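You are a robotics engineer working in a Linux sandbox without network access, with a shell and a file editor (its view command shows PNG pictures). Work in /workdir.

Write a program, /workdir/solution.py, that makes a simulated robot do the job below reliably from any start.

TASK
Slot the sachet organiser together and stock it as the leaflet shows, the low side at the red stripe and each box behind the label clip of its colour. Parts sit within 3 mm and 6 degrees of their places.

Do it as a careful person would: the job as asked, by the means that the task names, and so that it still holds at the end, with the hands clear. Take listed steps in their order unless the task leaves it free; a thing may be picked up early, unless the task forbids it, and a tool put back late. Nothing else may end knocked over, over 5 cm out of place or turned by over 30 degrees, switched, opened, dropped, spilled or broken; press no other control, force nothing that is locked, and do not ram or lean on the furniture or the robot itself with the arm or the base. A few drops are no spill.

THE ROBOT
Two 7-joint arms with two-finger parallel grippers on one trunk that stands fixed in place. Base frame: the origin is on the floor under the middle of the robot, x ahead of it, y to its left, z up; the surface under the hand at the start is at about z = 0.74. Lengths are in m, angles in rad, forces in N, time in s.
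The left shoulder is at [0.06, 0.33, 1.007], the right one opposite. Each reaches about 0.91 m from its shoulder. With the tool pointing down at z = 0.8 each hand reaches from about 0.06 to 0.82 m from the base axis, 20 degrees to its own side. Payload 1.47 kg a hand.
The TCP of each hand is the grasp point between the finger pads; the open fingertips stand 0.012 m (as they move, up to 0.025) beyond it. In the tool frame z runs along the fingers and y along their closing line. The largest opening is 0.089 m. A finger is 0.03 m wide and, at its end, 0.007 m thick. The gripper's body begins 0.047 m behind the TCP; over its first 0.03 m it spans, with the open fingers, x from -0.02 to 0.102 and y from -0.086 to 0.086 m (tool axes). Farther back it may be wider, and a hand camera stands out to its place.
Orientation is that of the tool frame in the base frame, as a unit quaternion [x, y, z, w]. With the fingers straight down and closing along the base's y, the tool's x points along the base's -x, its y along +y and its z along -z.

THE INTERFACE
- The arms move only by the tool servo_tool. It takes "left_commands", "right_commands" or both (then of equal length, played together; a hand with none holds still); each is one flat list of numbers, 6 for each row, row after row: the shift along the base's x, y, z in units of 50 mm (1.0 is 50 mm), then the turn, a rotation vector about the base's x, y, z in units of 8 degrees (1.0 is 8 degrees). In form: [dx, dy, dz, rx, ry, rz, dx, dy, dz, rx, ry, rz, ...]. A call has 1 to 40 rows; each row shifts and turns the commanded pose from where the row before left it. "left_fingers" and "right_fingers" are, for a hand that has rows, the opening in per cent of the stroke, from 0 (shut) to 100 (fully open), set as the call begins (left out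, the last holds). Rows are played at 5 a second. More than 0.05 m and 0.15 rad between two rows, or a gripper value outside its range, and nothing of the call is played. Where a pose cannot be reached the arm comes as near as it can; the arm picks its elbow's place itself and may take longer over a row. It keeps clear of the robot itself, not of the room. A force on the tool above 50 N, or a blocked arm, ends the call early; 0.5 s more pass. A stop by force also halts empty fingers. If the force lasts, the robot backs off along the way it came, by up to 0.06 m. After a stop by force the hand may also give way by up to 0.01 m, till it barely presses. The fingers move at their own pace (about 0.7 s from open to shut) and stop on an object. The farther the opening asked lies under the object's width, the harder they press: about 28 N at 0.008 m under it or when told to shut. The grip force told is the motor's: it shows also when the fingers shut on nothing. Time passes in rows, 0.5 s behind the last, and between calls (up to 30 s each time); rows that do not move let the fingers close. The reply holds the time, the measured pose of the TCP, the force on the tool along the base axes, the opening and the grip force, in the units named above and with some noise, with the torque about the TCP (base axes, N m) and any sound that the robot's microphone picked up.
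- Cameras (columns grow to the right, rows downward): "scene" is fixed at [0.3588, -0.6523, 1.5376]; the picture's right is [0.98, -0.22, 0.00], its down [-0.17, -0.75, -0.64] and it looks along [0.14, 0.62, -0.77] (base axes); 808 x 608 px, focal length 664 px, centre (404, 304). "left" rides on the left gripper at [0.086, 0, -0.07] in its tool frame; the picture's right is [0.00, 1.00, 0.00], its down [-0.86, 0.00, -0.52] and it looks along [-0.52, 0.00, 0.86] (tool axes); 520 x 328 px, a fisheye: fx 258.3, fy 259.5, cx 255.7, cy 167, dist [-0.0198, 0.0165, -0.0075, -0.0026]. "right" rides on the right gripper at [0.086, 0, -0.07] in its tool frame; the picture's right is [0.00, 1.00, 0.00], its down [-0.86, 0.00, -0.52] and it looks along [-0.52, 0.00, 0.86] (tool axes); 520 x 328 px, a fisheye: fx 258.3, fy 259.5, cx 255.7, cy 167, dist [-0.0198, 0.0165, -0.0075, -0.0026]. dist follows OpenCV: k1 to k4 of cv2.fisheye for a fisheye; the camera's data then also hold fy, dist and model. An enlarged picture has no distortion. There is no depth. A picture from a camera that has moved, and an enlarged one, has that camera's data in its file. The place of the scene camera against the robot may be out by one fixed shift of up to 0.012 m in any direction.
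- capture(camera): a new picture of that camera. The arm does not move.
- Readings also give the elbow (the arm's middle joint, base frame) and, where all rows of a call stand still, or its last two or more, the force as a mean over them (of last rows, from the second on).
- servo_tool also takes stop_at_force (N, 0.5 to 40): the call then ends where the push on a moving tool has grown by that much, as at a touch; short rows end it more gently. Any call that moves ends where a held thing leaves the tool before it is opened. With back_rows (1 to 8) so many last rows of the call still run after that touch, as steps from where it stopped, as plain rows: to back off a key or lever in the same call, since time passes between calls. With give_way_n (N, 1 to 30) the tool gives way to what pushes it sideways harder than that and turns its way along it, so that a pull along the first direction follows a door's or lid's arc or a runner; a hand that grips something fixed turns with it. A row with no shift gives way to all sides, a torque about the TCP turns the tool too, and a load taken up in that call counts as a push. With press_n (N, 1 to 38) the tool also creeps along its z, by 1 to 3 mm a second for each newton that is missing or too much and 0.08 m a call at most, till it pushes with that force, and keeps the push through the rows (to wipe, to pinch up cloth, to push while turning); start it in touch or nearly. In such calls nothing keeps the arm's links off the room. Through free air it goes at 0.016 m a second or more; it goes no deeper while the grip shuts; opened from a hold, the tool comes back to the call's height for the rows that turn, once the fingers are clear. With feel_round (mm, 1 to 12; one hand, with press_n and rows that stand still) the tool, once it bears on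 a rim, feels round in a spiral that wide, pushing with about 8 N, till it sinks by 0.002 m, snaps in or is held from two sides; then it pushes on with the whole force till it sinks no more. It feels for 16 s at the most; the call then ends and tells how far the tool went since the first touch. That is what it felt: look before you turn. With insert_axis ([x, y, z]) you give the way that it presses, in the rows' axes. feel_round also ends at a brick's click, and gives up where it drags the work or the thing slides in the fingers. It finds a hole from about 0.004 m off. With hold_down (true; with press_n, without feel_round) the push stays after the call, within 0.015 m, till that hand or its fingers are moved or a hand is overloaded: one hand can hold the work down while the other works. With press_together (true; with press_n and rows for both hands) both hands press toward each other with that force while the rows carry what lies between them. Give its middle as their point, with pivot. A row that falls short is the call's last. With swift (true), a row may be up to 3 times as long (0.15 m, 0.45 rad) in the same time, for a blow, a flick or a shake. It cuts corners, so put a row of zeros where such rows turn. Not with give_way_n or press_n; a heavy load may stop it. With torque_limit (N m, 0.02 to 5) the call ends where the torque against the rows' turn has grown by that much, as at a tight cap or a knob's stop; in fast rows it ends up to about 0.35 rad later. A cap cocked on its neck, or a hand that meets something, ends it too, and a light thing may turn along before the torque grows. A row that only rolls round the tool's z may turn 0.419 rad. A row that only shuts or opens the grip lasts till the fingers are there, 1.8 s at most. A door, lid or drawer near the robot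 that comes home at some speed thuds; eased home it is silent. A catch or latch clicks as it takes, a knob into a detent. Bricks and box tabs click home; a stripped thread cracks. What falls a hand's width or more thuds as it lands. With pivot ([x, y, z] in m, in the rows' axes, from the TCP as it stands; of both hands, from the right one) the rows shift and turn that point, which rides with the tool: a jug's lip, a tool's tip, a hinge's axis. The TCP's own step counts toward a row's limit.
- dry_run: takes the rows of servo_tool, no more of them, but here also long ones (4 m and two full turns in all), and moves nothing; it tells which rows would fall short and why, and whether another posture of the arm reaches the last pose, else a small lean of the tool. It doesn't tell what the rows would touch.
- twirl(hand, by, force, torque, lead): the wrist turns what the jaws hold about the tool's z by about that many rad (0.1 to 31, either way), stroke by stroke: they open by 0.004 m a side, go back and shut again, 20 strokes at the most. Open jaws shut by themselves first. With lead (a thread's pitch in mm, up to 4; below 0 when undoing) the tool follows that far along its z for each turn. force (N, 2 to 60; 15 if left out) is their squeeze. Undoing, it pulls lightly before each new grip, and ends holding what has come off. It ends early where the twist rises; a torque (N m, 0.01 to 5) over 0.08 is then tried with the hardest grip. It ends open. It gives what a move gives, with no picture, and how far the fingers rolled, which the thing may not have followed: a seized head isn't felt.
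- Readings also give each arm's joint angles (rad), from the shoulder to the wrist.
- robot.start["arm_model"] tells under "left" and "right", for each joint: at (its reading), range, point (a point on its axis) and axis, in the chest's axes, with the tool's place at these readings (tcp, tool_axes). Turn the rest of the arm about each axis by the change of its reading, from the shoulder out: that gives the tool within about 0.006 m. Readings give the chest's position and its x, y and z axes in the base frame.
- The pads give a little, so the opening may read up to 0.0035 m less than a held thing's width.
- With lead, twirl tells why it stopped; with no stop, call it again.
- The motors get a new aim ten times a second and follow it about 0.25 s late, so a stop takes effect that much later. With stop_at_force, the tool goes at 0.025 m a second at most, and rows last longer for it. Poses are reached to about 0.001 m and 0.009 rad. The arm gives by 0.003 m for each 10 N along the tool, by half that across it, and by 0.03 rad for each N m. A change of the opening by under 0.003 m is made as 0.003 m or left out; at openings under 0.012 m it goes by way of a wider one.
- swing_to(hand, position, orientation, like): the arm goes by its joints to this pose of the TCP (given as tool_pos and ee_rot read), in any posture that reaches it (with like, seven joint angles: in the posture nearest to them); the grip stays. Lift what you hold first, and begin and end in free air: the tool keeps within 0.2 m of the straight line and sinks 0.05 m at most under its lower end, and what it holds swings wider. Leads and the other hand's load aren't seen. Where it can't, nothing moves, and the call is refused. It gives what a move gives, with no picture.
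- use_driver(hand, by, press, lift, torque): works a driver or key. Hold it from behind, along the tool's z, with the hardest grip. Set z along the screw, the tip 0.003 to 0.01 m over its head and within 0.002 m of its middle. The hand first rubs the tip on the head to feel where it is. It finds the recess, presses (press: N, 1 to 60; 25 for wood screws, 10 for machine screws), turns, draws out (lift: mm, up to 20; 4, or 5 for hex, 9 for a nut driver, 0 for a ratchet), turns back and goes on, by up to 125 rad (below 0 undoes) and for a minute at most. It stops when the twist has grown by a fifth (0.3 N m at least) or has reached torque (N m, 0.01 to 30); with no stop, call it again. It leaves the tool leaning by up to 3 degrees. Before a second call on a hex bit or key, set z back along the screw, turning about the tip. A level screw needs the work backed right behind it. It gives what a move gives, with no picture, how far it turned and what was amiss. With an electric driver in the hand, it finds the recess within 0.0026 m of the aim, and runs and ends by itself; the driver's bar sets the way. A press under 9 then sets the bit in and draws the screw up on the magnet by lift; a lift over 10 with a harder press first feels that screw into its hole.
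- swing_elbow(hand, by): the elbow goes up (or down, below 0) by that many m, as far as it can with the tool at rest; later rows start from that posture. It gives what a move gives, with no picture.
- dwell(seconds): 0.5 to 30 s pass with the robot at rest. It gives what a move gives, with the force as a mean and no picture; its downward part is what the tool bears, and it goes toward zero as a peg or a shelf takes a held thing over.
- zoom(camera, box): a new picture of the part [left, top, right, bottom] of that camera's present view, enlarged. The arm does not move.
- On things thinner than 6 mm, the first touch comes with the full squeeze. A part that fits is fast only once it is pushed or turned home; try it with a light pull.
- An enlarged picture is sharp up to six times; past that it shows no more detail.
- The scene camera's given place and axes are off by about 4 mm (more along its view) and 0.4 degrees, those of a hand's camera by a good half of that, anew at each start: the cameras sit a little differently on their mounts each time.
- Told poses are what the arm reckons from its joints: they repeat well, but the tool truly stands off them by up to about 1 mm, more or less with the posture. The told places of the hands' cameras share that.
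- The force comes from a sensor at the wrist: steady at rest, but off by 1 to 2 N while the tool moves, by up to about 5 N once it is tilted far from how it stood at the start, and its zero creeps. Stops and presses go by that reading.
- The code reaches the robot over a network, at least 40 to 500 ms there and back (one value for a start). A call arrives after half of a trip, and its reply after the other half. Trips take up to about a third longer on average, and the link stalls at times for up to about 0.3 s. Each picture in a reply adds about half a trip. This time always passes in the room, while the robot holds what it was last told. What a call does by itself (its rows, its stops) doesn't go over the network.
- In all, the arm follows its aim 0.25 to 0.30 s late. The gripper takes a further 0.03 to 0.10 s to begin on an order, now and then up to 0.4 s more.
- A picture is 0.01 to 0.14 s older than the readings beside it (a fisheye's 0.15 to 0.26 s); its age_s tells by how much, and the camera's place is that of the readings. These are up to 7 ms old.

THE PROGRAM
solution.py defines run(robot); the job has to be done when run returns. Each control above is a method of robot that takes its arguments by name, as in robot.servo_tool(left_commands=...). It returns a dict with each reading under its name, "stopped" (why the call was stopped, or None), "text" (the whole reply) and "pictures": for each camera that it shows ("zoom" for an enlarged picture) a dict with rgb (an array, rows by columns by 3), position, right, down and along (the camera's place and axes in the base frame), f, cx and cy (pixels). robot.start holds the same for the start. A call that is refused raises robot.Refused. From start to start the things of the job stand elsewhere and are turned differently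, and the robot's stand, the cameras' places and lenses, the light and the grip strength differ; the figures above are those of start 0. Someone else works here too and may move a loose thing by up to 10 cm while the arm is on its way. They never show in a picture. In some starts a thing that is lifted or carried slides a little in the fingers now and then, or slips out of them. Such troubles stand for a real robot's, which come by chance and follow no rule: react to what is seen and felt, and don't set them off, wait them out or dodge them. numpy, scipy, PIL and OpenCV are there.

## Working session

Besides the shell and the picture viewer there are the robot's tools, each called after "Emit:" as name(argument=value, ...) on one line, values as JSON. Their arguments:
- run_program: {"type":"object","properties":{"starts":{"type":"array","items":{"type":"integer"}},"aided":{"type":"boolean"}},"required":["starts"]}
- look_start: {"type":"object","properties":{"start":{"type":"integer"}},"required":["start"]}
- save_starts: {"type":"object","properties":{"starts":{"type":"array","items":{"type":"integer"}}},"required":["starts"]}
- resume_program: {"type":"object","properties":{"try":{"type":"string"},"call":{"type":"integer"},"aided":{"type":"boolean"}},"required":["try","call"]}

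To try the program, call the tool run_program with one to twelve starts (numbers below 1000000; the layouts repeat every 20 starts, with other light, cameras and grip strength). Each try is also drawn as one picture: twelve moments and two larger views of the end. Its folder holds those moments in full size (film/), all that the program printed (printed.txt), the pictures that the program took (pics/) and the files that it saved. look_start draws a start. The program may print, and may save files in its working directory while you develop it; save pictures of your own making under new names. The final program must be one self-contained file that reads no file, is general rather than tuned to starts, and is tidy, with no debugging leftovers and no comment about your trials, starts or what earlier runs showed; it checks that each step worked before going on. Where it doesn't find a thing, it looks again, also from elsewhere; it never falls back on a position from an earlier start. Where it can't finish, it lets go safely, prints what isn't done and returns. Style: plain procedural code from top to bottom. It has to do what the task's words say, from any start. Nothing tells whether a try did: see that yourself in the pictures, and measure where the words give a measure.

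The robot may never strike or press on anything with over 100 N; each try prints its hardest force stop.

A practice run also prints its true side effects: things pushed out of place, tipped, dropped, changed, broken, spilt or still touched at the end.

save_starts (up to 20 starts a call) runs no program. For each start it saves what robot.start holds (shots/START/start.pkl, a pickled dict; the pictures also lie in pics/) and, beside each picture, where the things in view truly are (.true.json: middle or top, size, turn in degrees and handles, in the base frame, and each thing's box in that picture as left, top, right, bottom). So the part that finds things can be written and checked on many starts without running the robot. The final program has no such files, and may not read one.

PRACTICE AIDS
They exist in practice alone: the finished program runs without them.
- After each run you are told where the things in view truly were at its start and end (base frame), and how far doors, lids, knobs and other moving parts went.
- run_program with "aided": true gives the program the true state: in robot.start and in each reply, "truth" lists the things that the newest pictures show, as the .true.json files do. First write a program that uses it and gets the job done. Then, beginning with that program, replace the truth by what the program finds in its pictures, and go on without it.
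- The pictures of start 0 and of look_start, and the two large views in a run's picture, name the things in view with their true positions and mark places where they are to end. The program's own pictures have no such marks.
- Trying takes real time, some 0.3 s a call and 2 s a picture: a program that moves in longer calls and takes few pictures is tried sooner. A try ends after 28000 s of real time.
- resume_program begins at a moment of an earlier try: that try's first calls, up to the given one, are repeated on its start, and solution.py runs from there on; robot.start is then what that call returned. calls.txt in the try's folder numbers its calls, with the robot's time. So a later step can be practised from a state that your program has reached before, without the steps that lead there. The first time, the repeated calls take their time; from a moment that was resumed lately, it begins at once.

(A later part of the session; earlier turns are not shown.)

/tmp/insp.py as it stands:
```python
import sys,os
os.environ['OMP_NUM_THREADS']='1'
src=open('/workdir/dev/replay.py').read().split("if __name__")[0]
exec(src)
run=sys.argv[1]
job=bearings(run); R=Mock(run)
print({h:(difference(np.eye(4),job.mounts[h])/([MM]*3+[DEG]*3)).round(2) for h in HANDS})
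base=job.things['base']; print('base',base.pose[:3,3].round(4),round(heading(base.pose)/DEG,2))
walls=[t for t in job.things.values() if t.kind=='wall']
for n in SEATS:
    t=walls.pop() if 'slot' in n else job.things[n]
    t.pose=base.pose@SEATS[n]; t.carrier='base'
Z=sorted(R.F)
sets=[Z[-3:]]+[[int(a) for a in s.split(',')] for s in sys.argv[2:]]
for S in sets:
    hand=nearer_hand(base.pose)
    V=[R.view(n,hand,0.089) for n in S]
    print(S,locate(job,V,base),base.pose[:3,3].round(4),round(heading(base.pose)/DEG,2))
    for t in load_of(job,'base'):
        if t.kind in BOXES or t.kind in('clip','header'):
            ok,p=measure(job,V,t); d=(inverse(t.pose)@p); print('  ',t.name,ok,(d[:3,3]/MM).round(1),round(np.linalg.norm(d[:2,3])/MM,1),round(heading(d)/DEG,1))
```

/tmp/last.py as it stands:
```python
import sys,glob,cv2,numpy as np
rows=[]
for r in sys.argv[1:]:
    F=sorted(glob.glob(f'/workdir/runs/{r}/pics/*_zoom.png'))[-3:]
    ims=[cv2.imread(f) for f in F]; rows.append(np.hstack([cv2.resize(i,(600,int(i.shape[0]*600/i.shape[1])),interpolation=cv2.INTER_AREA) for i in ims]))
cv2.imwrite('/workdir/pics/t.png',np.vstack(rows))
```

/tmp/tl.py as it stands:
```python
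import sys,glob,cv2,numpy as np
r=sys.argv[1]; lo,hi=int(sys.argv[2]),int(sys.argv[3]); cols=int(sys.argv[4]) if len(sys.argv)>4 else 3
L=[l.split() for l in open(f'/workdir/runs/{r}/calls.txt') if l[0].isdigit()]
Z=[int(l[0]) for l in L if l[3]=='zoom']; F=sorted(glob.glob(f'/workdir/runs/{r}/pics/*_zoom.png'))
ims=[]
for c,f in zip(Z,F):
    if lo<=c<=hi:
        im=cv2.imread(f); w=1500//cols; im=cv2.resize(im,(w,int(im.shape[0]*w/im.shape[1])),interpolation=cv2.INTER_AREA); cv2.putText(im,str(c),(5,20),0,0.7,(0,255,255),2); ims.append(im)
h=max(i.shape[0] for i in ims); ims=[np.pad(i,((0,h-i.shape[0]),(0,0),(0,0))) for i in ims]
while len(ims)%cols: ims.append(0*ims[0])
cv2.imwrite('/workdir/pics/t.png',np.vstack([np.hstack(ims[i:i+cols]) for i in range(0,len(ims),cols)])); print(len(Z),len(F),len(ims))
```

Emit:
run_program(starts=[345,319])

```text
start 345: the program ran to its end; ended at 1354 s after 507 calls; force stops 0; side effects: none; picture: runs/044_start345/film.png
truly, at the start (base frame, m): organiser base middle [0.528, 0.063, 0.747], turned 96.0 degrees; sloping wall middle [0.545, -0.199, 0.797], turned -119.0 degrees; sloping wall middle [0.525, -0.234, 0.797], turned -119.0 degrees; sloping wall middle [0.506, -0.269, 0.797], turned -119.0 degrees; sloping wall middle [0.487, -0.304, 0.797], turned -119.0 degrees; low rail middle [0.409, 0.372, 0.769], turned -90.0 degrees; medium rail middle [0.449, 0.372, 0.778], turned -90.0 degrees; tall rail middle [0.489, 0.372, 0.787], turned -90.0 degrees; green label clip middle [0.28, 0.107, 0.751], turned -35.0 degrees; green tea box middle [0.321, 0.276, 0.777], turned -87.0 degrees; red label clip middle [0.37, -0.095, 0.751], turned -92.0 degrees; spiced tea box middle [0.308,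 -0.332, 0.777], turned 154.0 degrees; pink label clip middle [0.271, 0.168, 0.751], turned -111.0 degrees; sweetener box middle [0.341, 0.406, 0.777], turned -82.0 degrees; brown label clip middle [0.354, 0.032, 0.751], turned 113.0 degrees; sugar box middle [0.297, -0.432, 0.796], turned 51.0 degrees
truly, at the end (base frame, m): organiser base middle [0.528, 0.063, 0.747], turned 96.0 degrees; sloping wall middle [0.517, 0.168, 0.795], turned 96.0 degrees; sloping wall middle [0.54, -0.043, 0.795], turned 96.0 degrees; sloping wall middle [0.532, 0.027, 0.795], turned 96.0 degrees; sloping wall middle [0.525, 0.098, 0.795], turned 96.0 degrees; low rail middle [0.585, 0.069, 0.779], turned -84.0 degrees; medium rail middle [0.528, 0.063, 0.788], turned 96.0 degrees; tall rail middle [0.471, 0.057, 0.797], turned 96.0 degrees; green label clip middle [0.593, -0.002, 0.797], turned -84.0 degrees; green tea box middle [0.565, -0.004, 0.791], turned -83.0 degrees; red label clip middle [0.585, 0.069, 0.797], turned 96.0 degrees; spiced tea box middle [0.557, 0.066, 0.791], turned 96.0 degrees; pink label clip middle [0.578, 0.139, 0.797], turned -84.0 degrees; sweetener box middle [0.551, 0.136, 0.791], turned -84.0 degrees; brown label clip middle [0.536, -0.008, 0.815], turned 96.0 degrees; sugar box middle [0.506, -0.011, 0.81], turned 97.0 degrees
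The organiser is slotted together and stocked.

start 319: the program ran to its end; ended at 905 s after 394 calls; force stops 0; side effects: none; picture: runs/044_start319/film.png
truly, at the start (base frame, m): organiser base middle [0.572, -0.121, 0.747], turned -174.0 degrees; sloping wall middle [0.612, -0.272, 0.797], turned -89.0 degrees; sloping wall middle [0.613, -0.312, 0.797], turned -89.0 degrees; sloping wall middle [0.614, -0.352, 0.797], turned -89.0 degrees; sloping wall middle [0.614, -0.392, 0.797], turned -89.0 degrees; low rail middle [0.502, 0.254, 0.769], turned -73.0 degrees; medium rail middle [0.54, 0.266, 0.778], turned -73.0 degrees; tall rail middle [0.578, 0.277, 0.787], turned -73.0 degrees; green label clip middle [0.325, -0.095, 0.751], turned -52.0 degrees; green tea box middle [0.401, 0.185, 0.777], turned -104.0 degrees; red label clip middle [0.432, -0.272, 0.751], turned -90.0 degrees; spiced tea box middle [0.479, -0.362, 0.777], turned -59.0 degrees; pink label clip middle [0.446, 0.063, 0.751], turned -64.0 degrees; sweetener box middle [0.397, 0.263, 0.777], turned -83.0 degrees; brown label clip middle [0.342, -0.182, 0.751], turned -93.0 degrees; sugar box middle [0.358, -0.517, 0.796], turned 113.0 degrees
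truly, at the end (base frame, m): organiser base middle [0.572, -0.121, 0.747], turned -174.0 degrees; sloping wall middle [0.466, -0.133, 0.795], turned -174.0 degrees; sloping wall middle [0.678, -0.11, 0.795], turned -174.0 degrees; sloping wall middle [0.607, -0.118, 0.795], turned -174.0 degrees; sloping wall middle [0.537, -0.125, 0.795], turned -174.0 degrees; low rail middle [0.565, -0.065, 0.779], turned -174.0 degrees; medium rail middle [0.572, -0.122, 0.788], turned -174.0 degrees; tall rail middle [0.578, -0.179, 0.797], turned -174.0 degrees; green label clip middle [0.637, -0.058, 0.797], turned -174.0 degrees; green tea box middle [0.64, -0.087, 0.791], turned 6.0 degrees; red label clip middle [0.566, -0.065, 0.797], turned -174.0 degrees; spiced tea box middle [0.569, -0.095, 0.791], turned 6.0 degrees; pink label clip middle [0.495, -0.073, 0.797], turned 6.0 degrees; sweetener box middle [0.498, -0.103, 0.791], turned 5.0 degrees; brown label clip middle [0.643, -0.114, 0.815], turned -174.0 degrees; sugar box middle [0.646, -0.143, 0.81], turned -174.0 degrees
The organiser is slotted together and stocked.
```

```bash
cd /workdir; python3 /tmp/chk.py <<'EOF'
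truly, at the end (base frame, m): organiser base middle [0.528, 0.063, 0.747], turned 96.0 degrees; sloping wall middle [0.517, 0.168, 0.795], turned 96.0 degrees; sloping wall middle [0.54, -0.043, 0.795], turned 96.0 degrees; sloping wall middle [0.532, 0.027, 0.795], turned 96.0 degrees; sloping wall middle [0.525, 0.098, 0.795], turned 96.0 degrees; low rail middle [0.585, 0.069, 0.779], turned -84.0 degrees; medium rail middle [0.528, 0.063, 0.788], turned 96.0 degrees; tall rail middle [0.471, 0.057, 0.797], turned 96.0 degrees; green label clip middle [0.593, -0.002, 0.797], turned -84.0 degrees; green tea box middle [0.565, -0.004, 0.791], turned -83.0 degrees; red label clip middle [0.585, 0.069, 0.797], turned 96.0 degrees; spiced tea box middle [0.557, 0.066, 0.791], turned 96.0 degrees; pink label clip middle [0.578, 0.139, 0.797], turned -84.0 degrees; sweetener box middle [0.551, 0.136, 0.791], turned -84.0 degrees; brown label clip middle [0.536, -0.008, 0.815], turned 96.0 degrees; sugar box middle [0.506, -0.011, 0.81], turned 97.0 degrees
truly, at the end (base frame, m): organiser base middle [0.572, -0.121, 0.747], turned -174.0 degrees; sloping wall middle [0.466, -0.133, 0.795], turned -174.0 degrees; sloping wall middle [0.678, -0.11, 0.795], turned -174.0 degrees; sloping wall middle [0.607, -0.118, 0.795], turned -174.0 degrees; sloping wall middle [0.537, -0.125, 0.795], turned -174.0 degrees; low rail middle [0.565, -0.065, 0.779], turned -174.0 degrees; medium rail middle [0.572, -0.122, 0.788], turned -174.0 degrees; tall rail middle [0.578, -0.179, 0.797], turned -174.0 degrees; green label clip middle [0.637, -0.058, 0.797], turned -174.0 degrees; green tea box middle [0.64, -0.087, 0.791], turned 6.0 degrees; red label clip middle [0.566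, -0.065, 0.797], turned -174.0 degrees; spiced tea box middle [0.569, -0.095, 0.791], turned 6.0 degrees; pink label clip middle [0.495, -0.073, 0.797], turned 6.0 degrees; sweetener box middle [0.498, -0.103, 0.791], turned 5.0 degrees; brown label clip middle [0.643, -0.114, 0.815], turned -174.0 degrees; sugar box middle [0.646, -0.143, 0.81], turned -174.0 degrees
EOF
python3 /tmp/last.py 044_start345 044_start319; cp pics/t.png pics/t2.png; python3 /tmp/tl.py 044_start345 60 507 12
```

```text
slot 4 1.0(-0.9,-0.2)/0 slot 1 0.7(-0.2,-0.7)/0 slot 2 0.7(-0.7,-0.2)/0 slot 3 0.8(-0.4,-0.7)/0 low rail 0.3(-0.1,-0.3)/0 medium rail 0.0(-0.0,0.0)/0 tall rail 0.3(0.1,0.3)/0 green clip 0.9(-0.5,-0.7)/0 green box 1.3(0.4,-1.2)/1 red clip 0.3(-0.1,-0.3)/0 red box 0.7(-0.1,-0.7)/0 pink clip 1.1(-0.7,-0.8)/0 pink box 2.3(-0.9,-2.1)/0 brown clip 0.6(-0.4,-0.4)/0 brown box 1.3(-0.2,1.2)/1
slot 4 0.7(0.2,0.7)/0 slot 1 0.3(-0.1,0.3)/0 slot 2 0.8(0.4,0.7)/0 slot 3 0.4(-0.3,0.3)/0 low rail 1.2(1.0,0.6)/0 medium rail 1.0(0.1,1.0)/0 tall rail 1.3(0.2,1.3)/0 green clip 1.3(-0.3,1.3)/0 green box 1.9(-0.2,1.9)/0 red clip 0.7(0.0,0.7)/0 red box 2.3(0.2,2.3)/0 pink clip 1.2(0.5,1.1)/0 pink box 2.8(0.7,2.7)/-1 brown clip 0.7(-0.3,0.6)/0 brown box 1.3(-0.2,1.2)/0
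126 126 120
```

Emit:
save_starts(starts=[345,319])

```text
shots/345: start.pkl, pics/000_scene.true.json, pics/000_right.true.json, pics/000_left.true.json
shots/319: start.pkl, pics/000_scene.true.json, pics/000_right.true.json, pics/000_left.true.json
```

View /workdir/pics/t2.png

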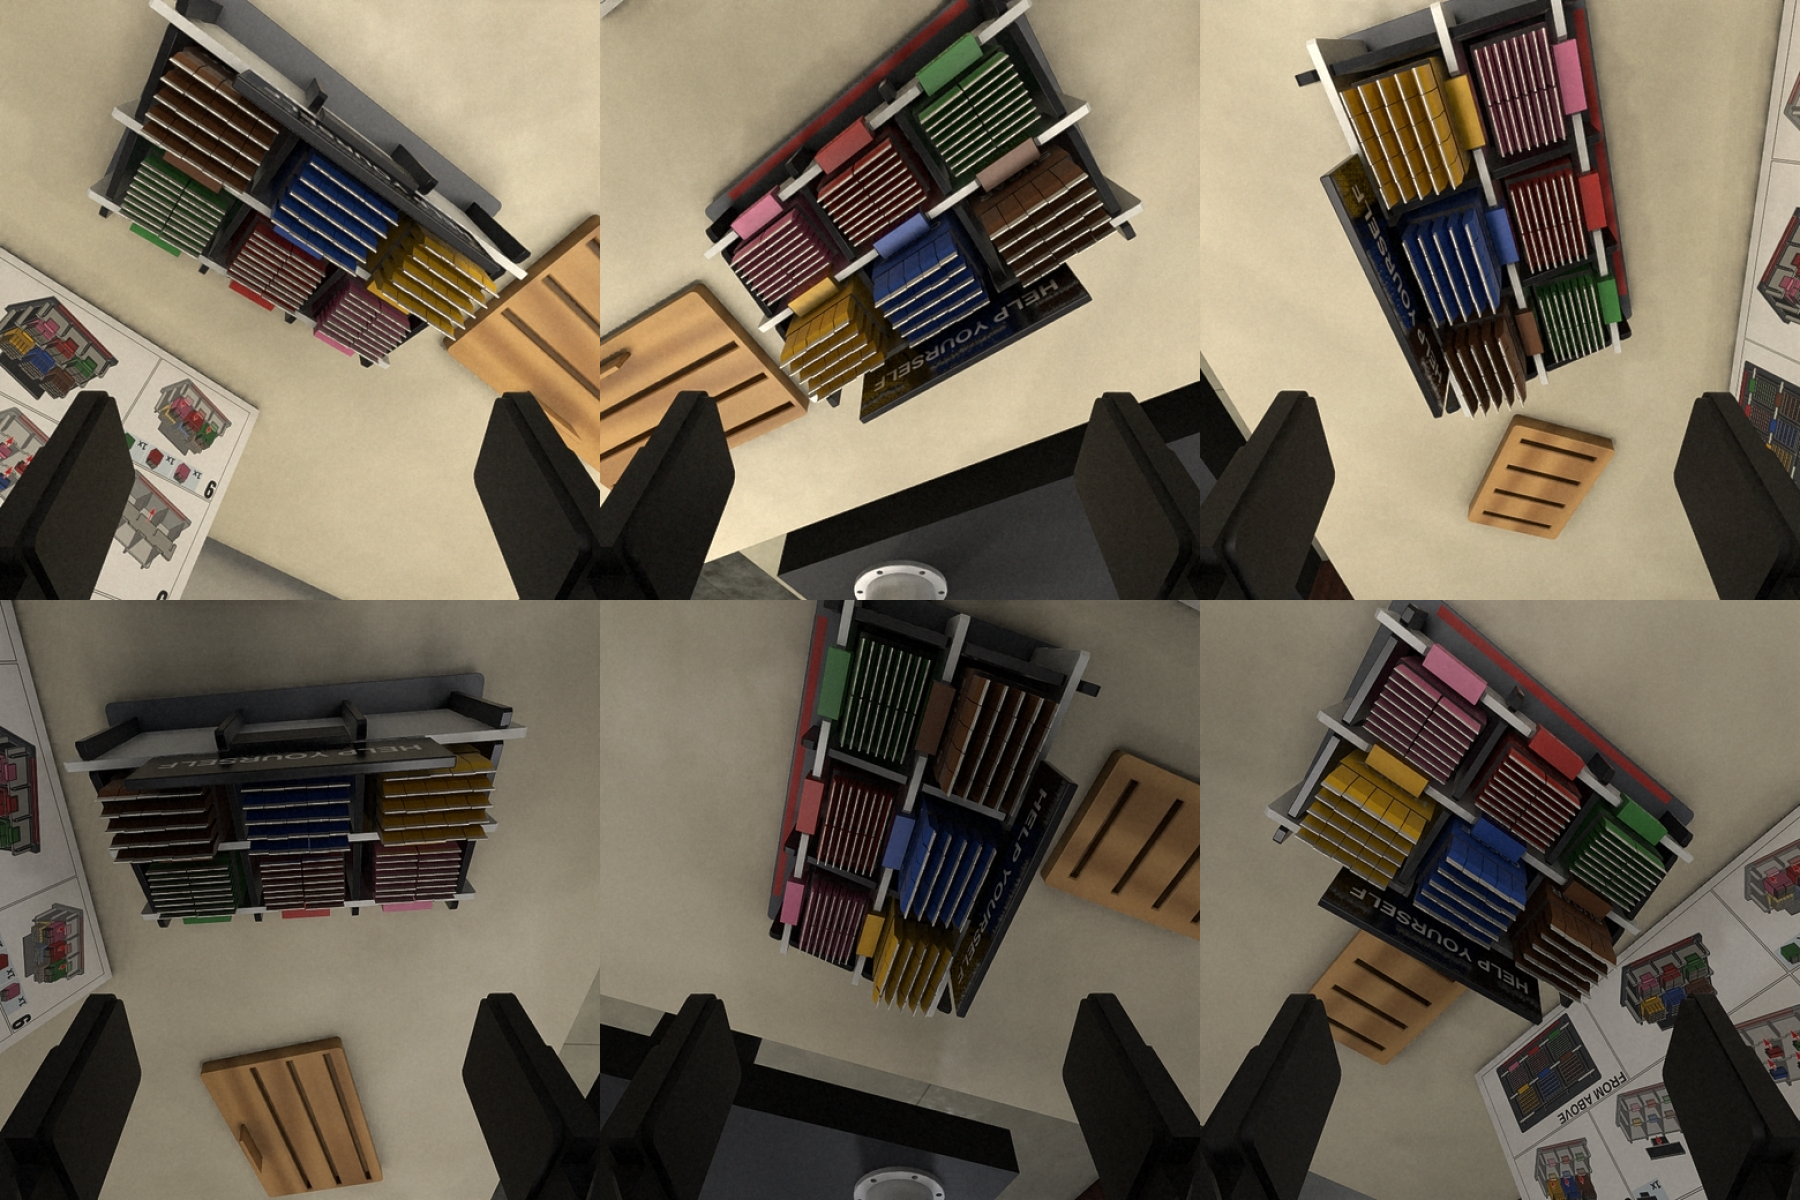

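View /workdir/pics/t.png

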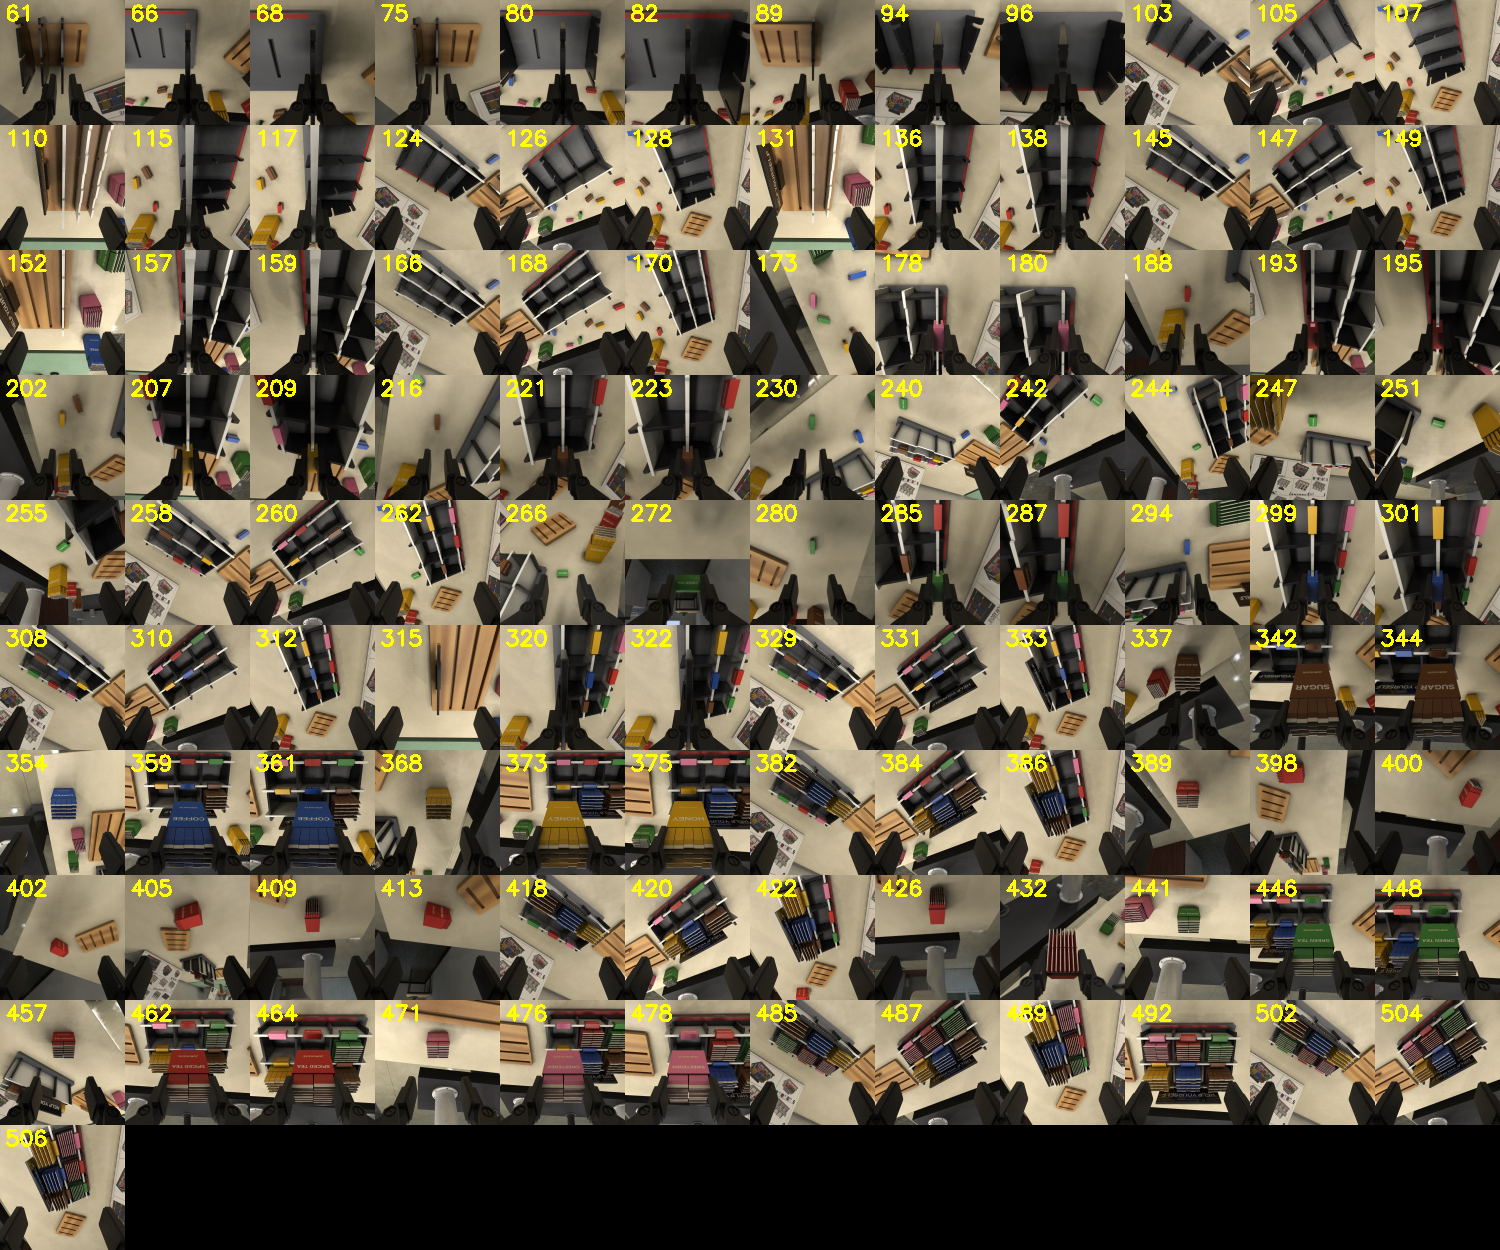

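```bash
cd /workdir; (OMP_NUM_THREADS=1 python3 /tmp/insp.py 044_start319 > /tmp/a.txt &  OMP_NUM_THREADS=1 python3 /tmp/insp.py 044_start345 > /tmp/b.txt; wait); cat /tmp/a.txt /tmp/b.txt; python3 /tmp/tl.py 044_start319 270 394 8
```

```text
{'left': array([ 0.24,  3.  ,  2.78, -0.01, -0.26, -0.19]), 'right': array([ 0.41, -0.37, -5.82,  0.02, -0.18, -0.1 ])}
base [ 0.5719 -0.1226  0.74  ] -174.2
[389, 391, 393] True [ 0.572  -0.1227  0.74  ] -173.76
   header True [-1.   0.5 -0.5] 1.1 -0.2
   blue box True [ 0.6 -0.   0. ] 0.6 0.0
   green box True [0.  0.6 0. ] 0.6 0.0
   yellow box True [-2.4  0.6  0. ] 2.5 0.0
   pink box True [0.  1.2 0. ] 1.2 0.0
   red box True [0.  1.2 0. ] 1.2 0.0
   brown box True [1.8 0.6 0. ] 1.9 0.0
   blue clip True [ 0.6 -0.1  1.9] 0.6 -0.1
   green clip True [-0.1  0.3  0.5] 0.3 -0.7
   yellow clip True [-0.2  0.2  1. ] 0.3 0.1
   pink clip True [0.1 0.1 1.3] 0.1 0.2
   red clip True [-0.2 -0.3  0.9] 0.3 -1.1
   brown clip True [-0.1 -0.1 -0. ] 0.1 -0.2
{'left': array([-1.76,  1.41,  0.65,  0.  , -0.08, -0.07]), 'right': array([-0.99,  2.14, -0.56, -0.01,  0.05,  0.02])}
base [0.5284 0.0632 0.74  ] 96.1
[502, 504, 506] True [0.5289 0.0633 0.74  ] 95.96
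   header True [ 0.2 -0.  -1. ] 0.2 0.3
   blue box True [ 0.  -0.6  0. ] 0.6 0.0
   green box True [ 1.2 -0.6  0. ] 1.3 0.0
   yellow box True [-1.2 -0.6  0. ] 1.3 0.0
   pink box True [-0.  -1.2  0. ] 1.2 0.0
   red box True [ 0.6 -0.6  0. ] 0.8 0.0
   brown box True [1.2 1.8 0. ] 2.2 0.0
   blue clip False [ 0.2 -5.4  2.6] 5.4 0.0
   green clip True [-0.3 -0.5 -0.9] 0.6 -0.0
   yellow clip True [-0.4  0.2 -1. ] 0.5 0.1
   pink clip True [-0.4 -0.3 -0.9] 0.5 0.2
   red clip True [ 0.7 -0.7 -1. ] 1.0 0.2
   brown clip True [ 0.4 -0.  -0.9] 0.4 -0.4
98 98 32
```

View /workdir/pics/t.png

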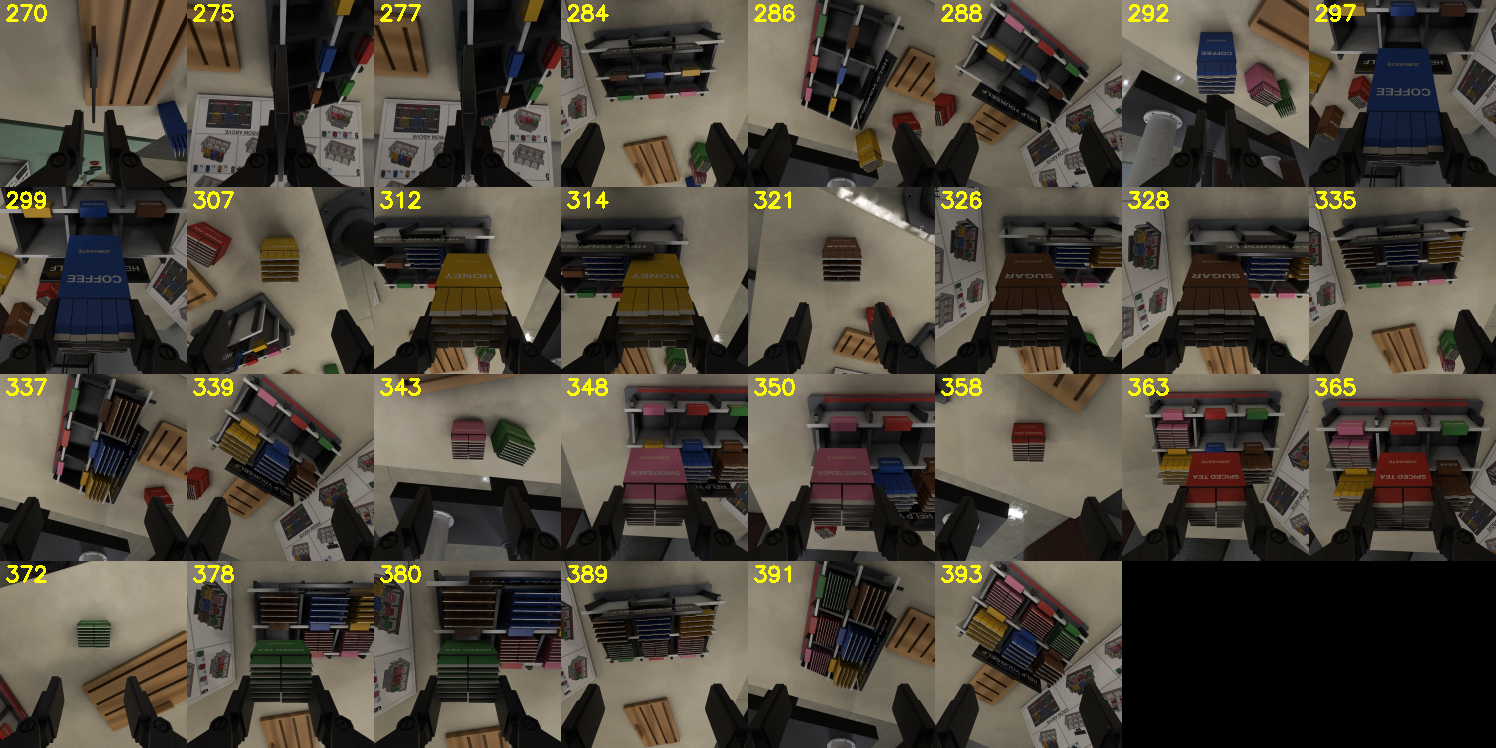

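Emit:
run_program(starts=[302,387])

```text
start 302: the program ran to its end; ended at 977 s after 431 calls; force stops 0; side effects: none; picture: runs/046_start302/film.png
truly, at the start (base frame, m): organiser base middle [0.493, -0.101, 0.747], turned -97.0 degrees; sloping wall middle [0.594, -0.334, 0.797], turned -83.0 degrees; sloping wall middle [0.599, -0.374, 0.797], turned -83.0 degrees; sloping wall middle [0.604, -0.414, 0.797], turned -83.0 degrees; sloping wall middle [0.608, -0.454, 0.797], turned -83.0 degrees; low rail middle [0.525, 0.177, 0.769], turned -73.0 degrees; medium rail middle [0.564, 0.189, 0.778], turned -73.0 degrees; tall rail middle [0.602, 0.201, 0.787], turned -73.0 degrees; green label clip middle [0.324, -0.064, 0.751], turned -59.0 degrees; green tea box middle [0.386, 0.132, 0.777], turned -98.0 degrees; red label clip middle [0.408, -0.285, 0.751], turned -79.0 degrees; spiced tea box middle [0.436, -0.417, 0.777], turned -99.0 degrees; pink label clip middle [0.358, 0.048, 0.751], turned 144.0 degrees; sweetener box middle [0.425, 0.238, 0.777], turned -109.0 degrees; brown label clip middle [0.33, -0.123, 0.751], turned -112.0 degrees; sugar box middle [0.523, -0.572, 0.796], turned -95.0 degrees
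truly, at the end (base frame, m): organiser base middle [0.493, -0.101, 0.747], turned -97.0 degrees; sloping wall middle [0.481, -0.207, 0.795], turned -97.0 degrees; sloping wall middle [0.489, -0.137, 0.795], turned -97.0 degrees; sloping wall middle [0.506, 0.004, 0.795], turned -97.0 degrees; sloping wall middle [0.497, -0.066, 0.795], turned -97.0 degrees; low rail middle [0.437, -0.095, 0.779], turned 83.0 degrees; medium rail middle [0.493, -0.102, 0.788], turned -97.0 degrees; tall rail middle [0.55, -0.107, 0.797], turned -97.0 degrees; green label clip middle [0.445, -0.025, 0.797], turned 83.0 degrees; green tea box middle [0.474, -0.03, 0.791], turned 84.0 degrees; red label clip middle [0.437, -0.095, 0.797], turned -97.0 degrees; spiced tea box middle [0.466, -0.099, 0.791], turned 84.0 degrees; pink label clip middle [0.429, -0.166, 0.797], turned -97.0 degrees; sweetener box middle [0.458, -0.17, 0.791], turned 84.0 degrees; brown label clip middle [0.502, -0.031, 0.815], turned 84.0 degrees; sugar box middle [0.53, -0.033, 0.81], turned -97.0 degrees
The organiser is slotted together and stocked.

start 387: the program ran to its end; ended at 1087 s after 506 calls; force stops 0; side effects: none; picture: runs/046_start387/film.png
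truly, at the start (base frame, m): organiser base middle [0.489, -0.086, 0.747], turned 1.0 degrees; sloping wall middle [0.57, -0.293, 0.797], turned -87.0 degrees; sloping wall middle [0.572, -0.332, 0.797], turned -87.0 degrees; sloping wall middle [0.575, -0.372, 0.797], turned -87.0 degrees; sloping wall middle [0.577, -0.412, 0.797], turned -87.0 degrees; low rail middle [0.493, 0.169, 0.769], turned -96.0 degrees; medium rail middle [0.532, 0.165, 0.778], turned -96.0 degrees; tall rail middle [0.572, 0.161, 0.787], turned -96.0 degrees; green label clip middle [0.318, -0.065, 0.751], turned -125.0 degrees; green tea box middle [0.299, 0.136, 0.777], turned -111.0 degrees; red label clip middle [0.392, -0.202, 0.751], turned 30.0 degrees; spiced tea box middle [0.301, -0.349, 0.777], turned -88.0 degrees; pink label clip middle [0.385, 0.051, 0.751], turned -3.0 degrees; sweetener box middle [0.366, 0.119, 0.777], turned -94.0 degrees; brown label clip middle [0.351, -0.263, 0.751], turned -42.0 degrees; sugar box middle [0.463, -0.547, 0.796], turned -21.0 degrees
truly, at the end (base frame, m): organiser base middle [0.489, -0.086, 0.747], turned 1.0 degrees; sloping wall middle [0.525, -0.085, 0.795], turned 0.0 degrees; sloping wall middle [0.595, -0.084, 0.795], turned 0.0 degrees; sloping wall middle [0.454, -0.086, 0.795], turned 0.0 degrees; sloping wall middle [0.383, -0.087, 0.795], turned 0.0 degrees; low rail middle [0.489, -0.142, 0.779], turned -179.0 degrees; medium rail middle [0.489, -0.085, 0.788], turned 1.0 degrees; tall rail middle [0.489, -0.028, 0.797], turned 1.0 degrees; green label clip middle [0.418, -0.143, 0.797], turned -179.0 degrees; green tea box middle [0.419, -0.114, 0.791], turned -179.0 degrees; red label clip middle [0.489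, -0.143, 0.797], turned 0.0 degrees; spiced tea box middle [0.49, -0.114, 0.791], turned -179.0 degrees; pink label clip middle [0.561, -0.142, 0.797], turned -180.0 degrees; sweetener box middle [0.561, -0.115, 0.791], turned -180.0 degrees; brown label clip middle [0.418, -0.086, 0.815], turned 0.0 degrees; sugar box middle [0.417, -0.056, 0.81], turned 180.0 degrees
The organiser is slotted together and stocked.
```

```bash
cd /workdir; python3 /tmp/chk.py <<'EOF'
truly, at the end (base frame, m): organiser base middle [0.493, -0.101, 0.747], turned -97.0 degrees; sloping wall middle [0.481, -0.207, 0.795], turned -97.0 degrees; sloping wall middle [0.489, -0.137, 0.795], turned -97.0 degrees; sloping wall middle [0.506, 0.004, 0.795], turned -97.0 degrees; sloping wall middle [0.497, -0.066, 0.795], turned -97.0 degrees; low rail middle [0.437, -0.095, 0.779], turned 83.0 degrees; medium rail middle [0.493, -0.102, 0.788], turned -97.0 degrees; tall rail middle [0.55, -0.107, 0.797], turned -97.0 degrees; green label clip middle [0.445, -0.025, 0.797], turned 83.0 degrees; green tea box middle [0.474, -0.03, 0.791], turned 84.0 degrees; red label clip middle [0.437, -0.095, 0.797], turned -97.0 degrees; spiced tea box middle [0.466, -0.099, 0.791], turned 84.0 degrees; pink label clip middle [0.429, -0.166, 0.797], turned -97.0 degrees; sweetener box middle [0.458, -0.17, 0.791], turned 84.0 degrees; brown label clip middle [0.502, -0.031, 0.815], turned 84.0 degrees; sugar box middle [0.53, -0.033, 0.81], turned -97.0 degrees
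truly, at the end (base frame, m): organiser base middle [0.489, -0.086, 0.747], turned 1.0 degrees; sloping wall middle [0.525, -0.085, 0.795], turned 0.0 degrees; sloping wall middle [0.595, -0.084, 0.795], turned 0.0 degrees; sloping wall middle [0.454, -0.086, 0.795], turned 0.0 degrees; sloping wall middle [0.383, -0.087, 0.795], turned 0.0 degrees; low rail middle [0.489, -0.142, 0.779], turned -179.0 degrees; medium rail middle [0.489, -0.085, 0.788], turned 1.0 degrees; tall rail middle [0.489, -0.028, 0.797], turned 1.0 degrees; green label clip middle [0.418, -0.143, 0.797], turned -179.0 degrees; green tea box middle [0.419, -0.114, 0.791], turned -179.0 degrees; red label clip middle [0.489, -0.143, 0.797], turned 0.0 degrees; spiced tea box middle [0.49, -0.114, 0.791], turned -179.0 degrees; pink label clip middle [0.561, -0.142, 0.797], turned -180.0 degrees; sweetener box middle [0.561, -0.115, 0.791], turned -180.0 degrees; brown label clip middle [0.418, -0.086, 0.815], turned 0.0 degrees; sugar box middle [0.417, -0.056, 0.81], turned 180.0 degrees
EOF
python3 /tmp/last.py 046_start302 046_start387; cp pics/t.png pics/t2.png; python3 /tmp/tl.py 046_start302 40 507 14; cp pics/t.png pics/t3.png; python3 /tmp/tl.py 046_start387 40 507 14; python3 -c "
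import cv2,numpy as np
cv2.imwrite('pics/t.png',np.vstack([cv2.imread('pics/t3.png'),cv2.imread('pics/t.png')]))"
```

```text
slot 4 0.2(0.2,0.1)/0 slot 3 0.7(0.7,0.1)/0 slot 1 1.2(0.7,1.0)/0 slot 2 0.3(0.3,0.0)/0 low rail 0.8(0.4,0.7)/0 medium rail 1.0(1.0,0.1)/0 tall rail 0.6(-0.5,0.3)/0 green clip 1.2(0.9,0.7)/0 green box 3.1(2.6,1.6)/1 red clip 0.8(0.4,0.7)/0 red box 1.8(1.1,1.4)/1 pink clip 1.1(0.8,0.8)/0 pink box 2.2(1.5,1.5)/1 brown clip 1.1(0.4,1.0)/1 brown box 0.9(-0.8,0.6)/0
slot 3 0.9(0.5,0.7)/-1 slot 4 1.2(-0.5,1.1)/-1 slot 2 0.6(0.5,0.3)/-1 slot 1 0.5(0.5,-0.1)/-1 low rail 1.1(-0.5,1.0)/0 medium rail 1.0(0.0,1.0)/0 tall rail 1.1(0.5,1.0)/0 green clip 0.8(-0.5,0.6)/0 green box 1.3(0.8,1.1)/0 red clip 0.5(-0.5,0.0)/-1 red box 0.9(0.8,0.5)/0 pink clip 0.6(0.5,0.4)/-1 pink box 1.4(0.7,-1.1)/-1 brown clip 0.6(0.0,0.6)/-1 brown box 2.3(-0.7,2.1)/-1
113 113 112
139 139 126
```

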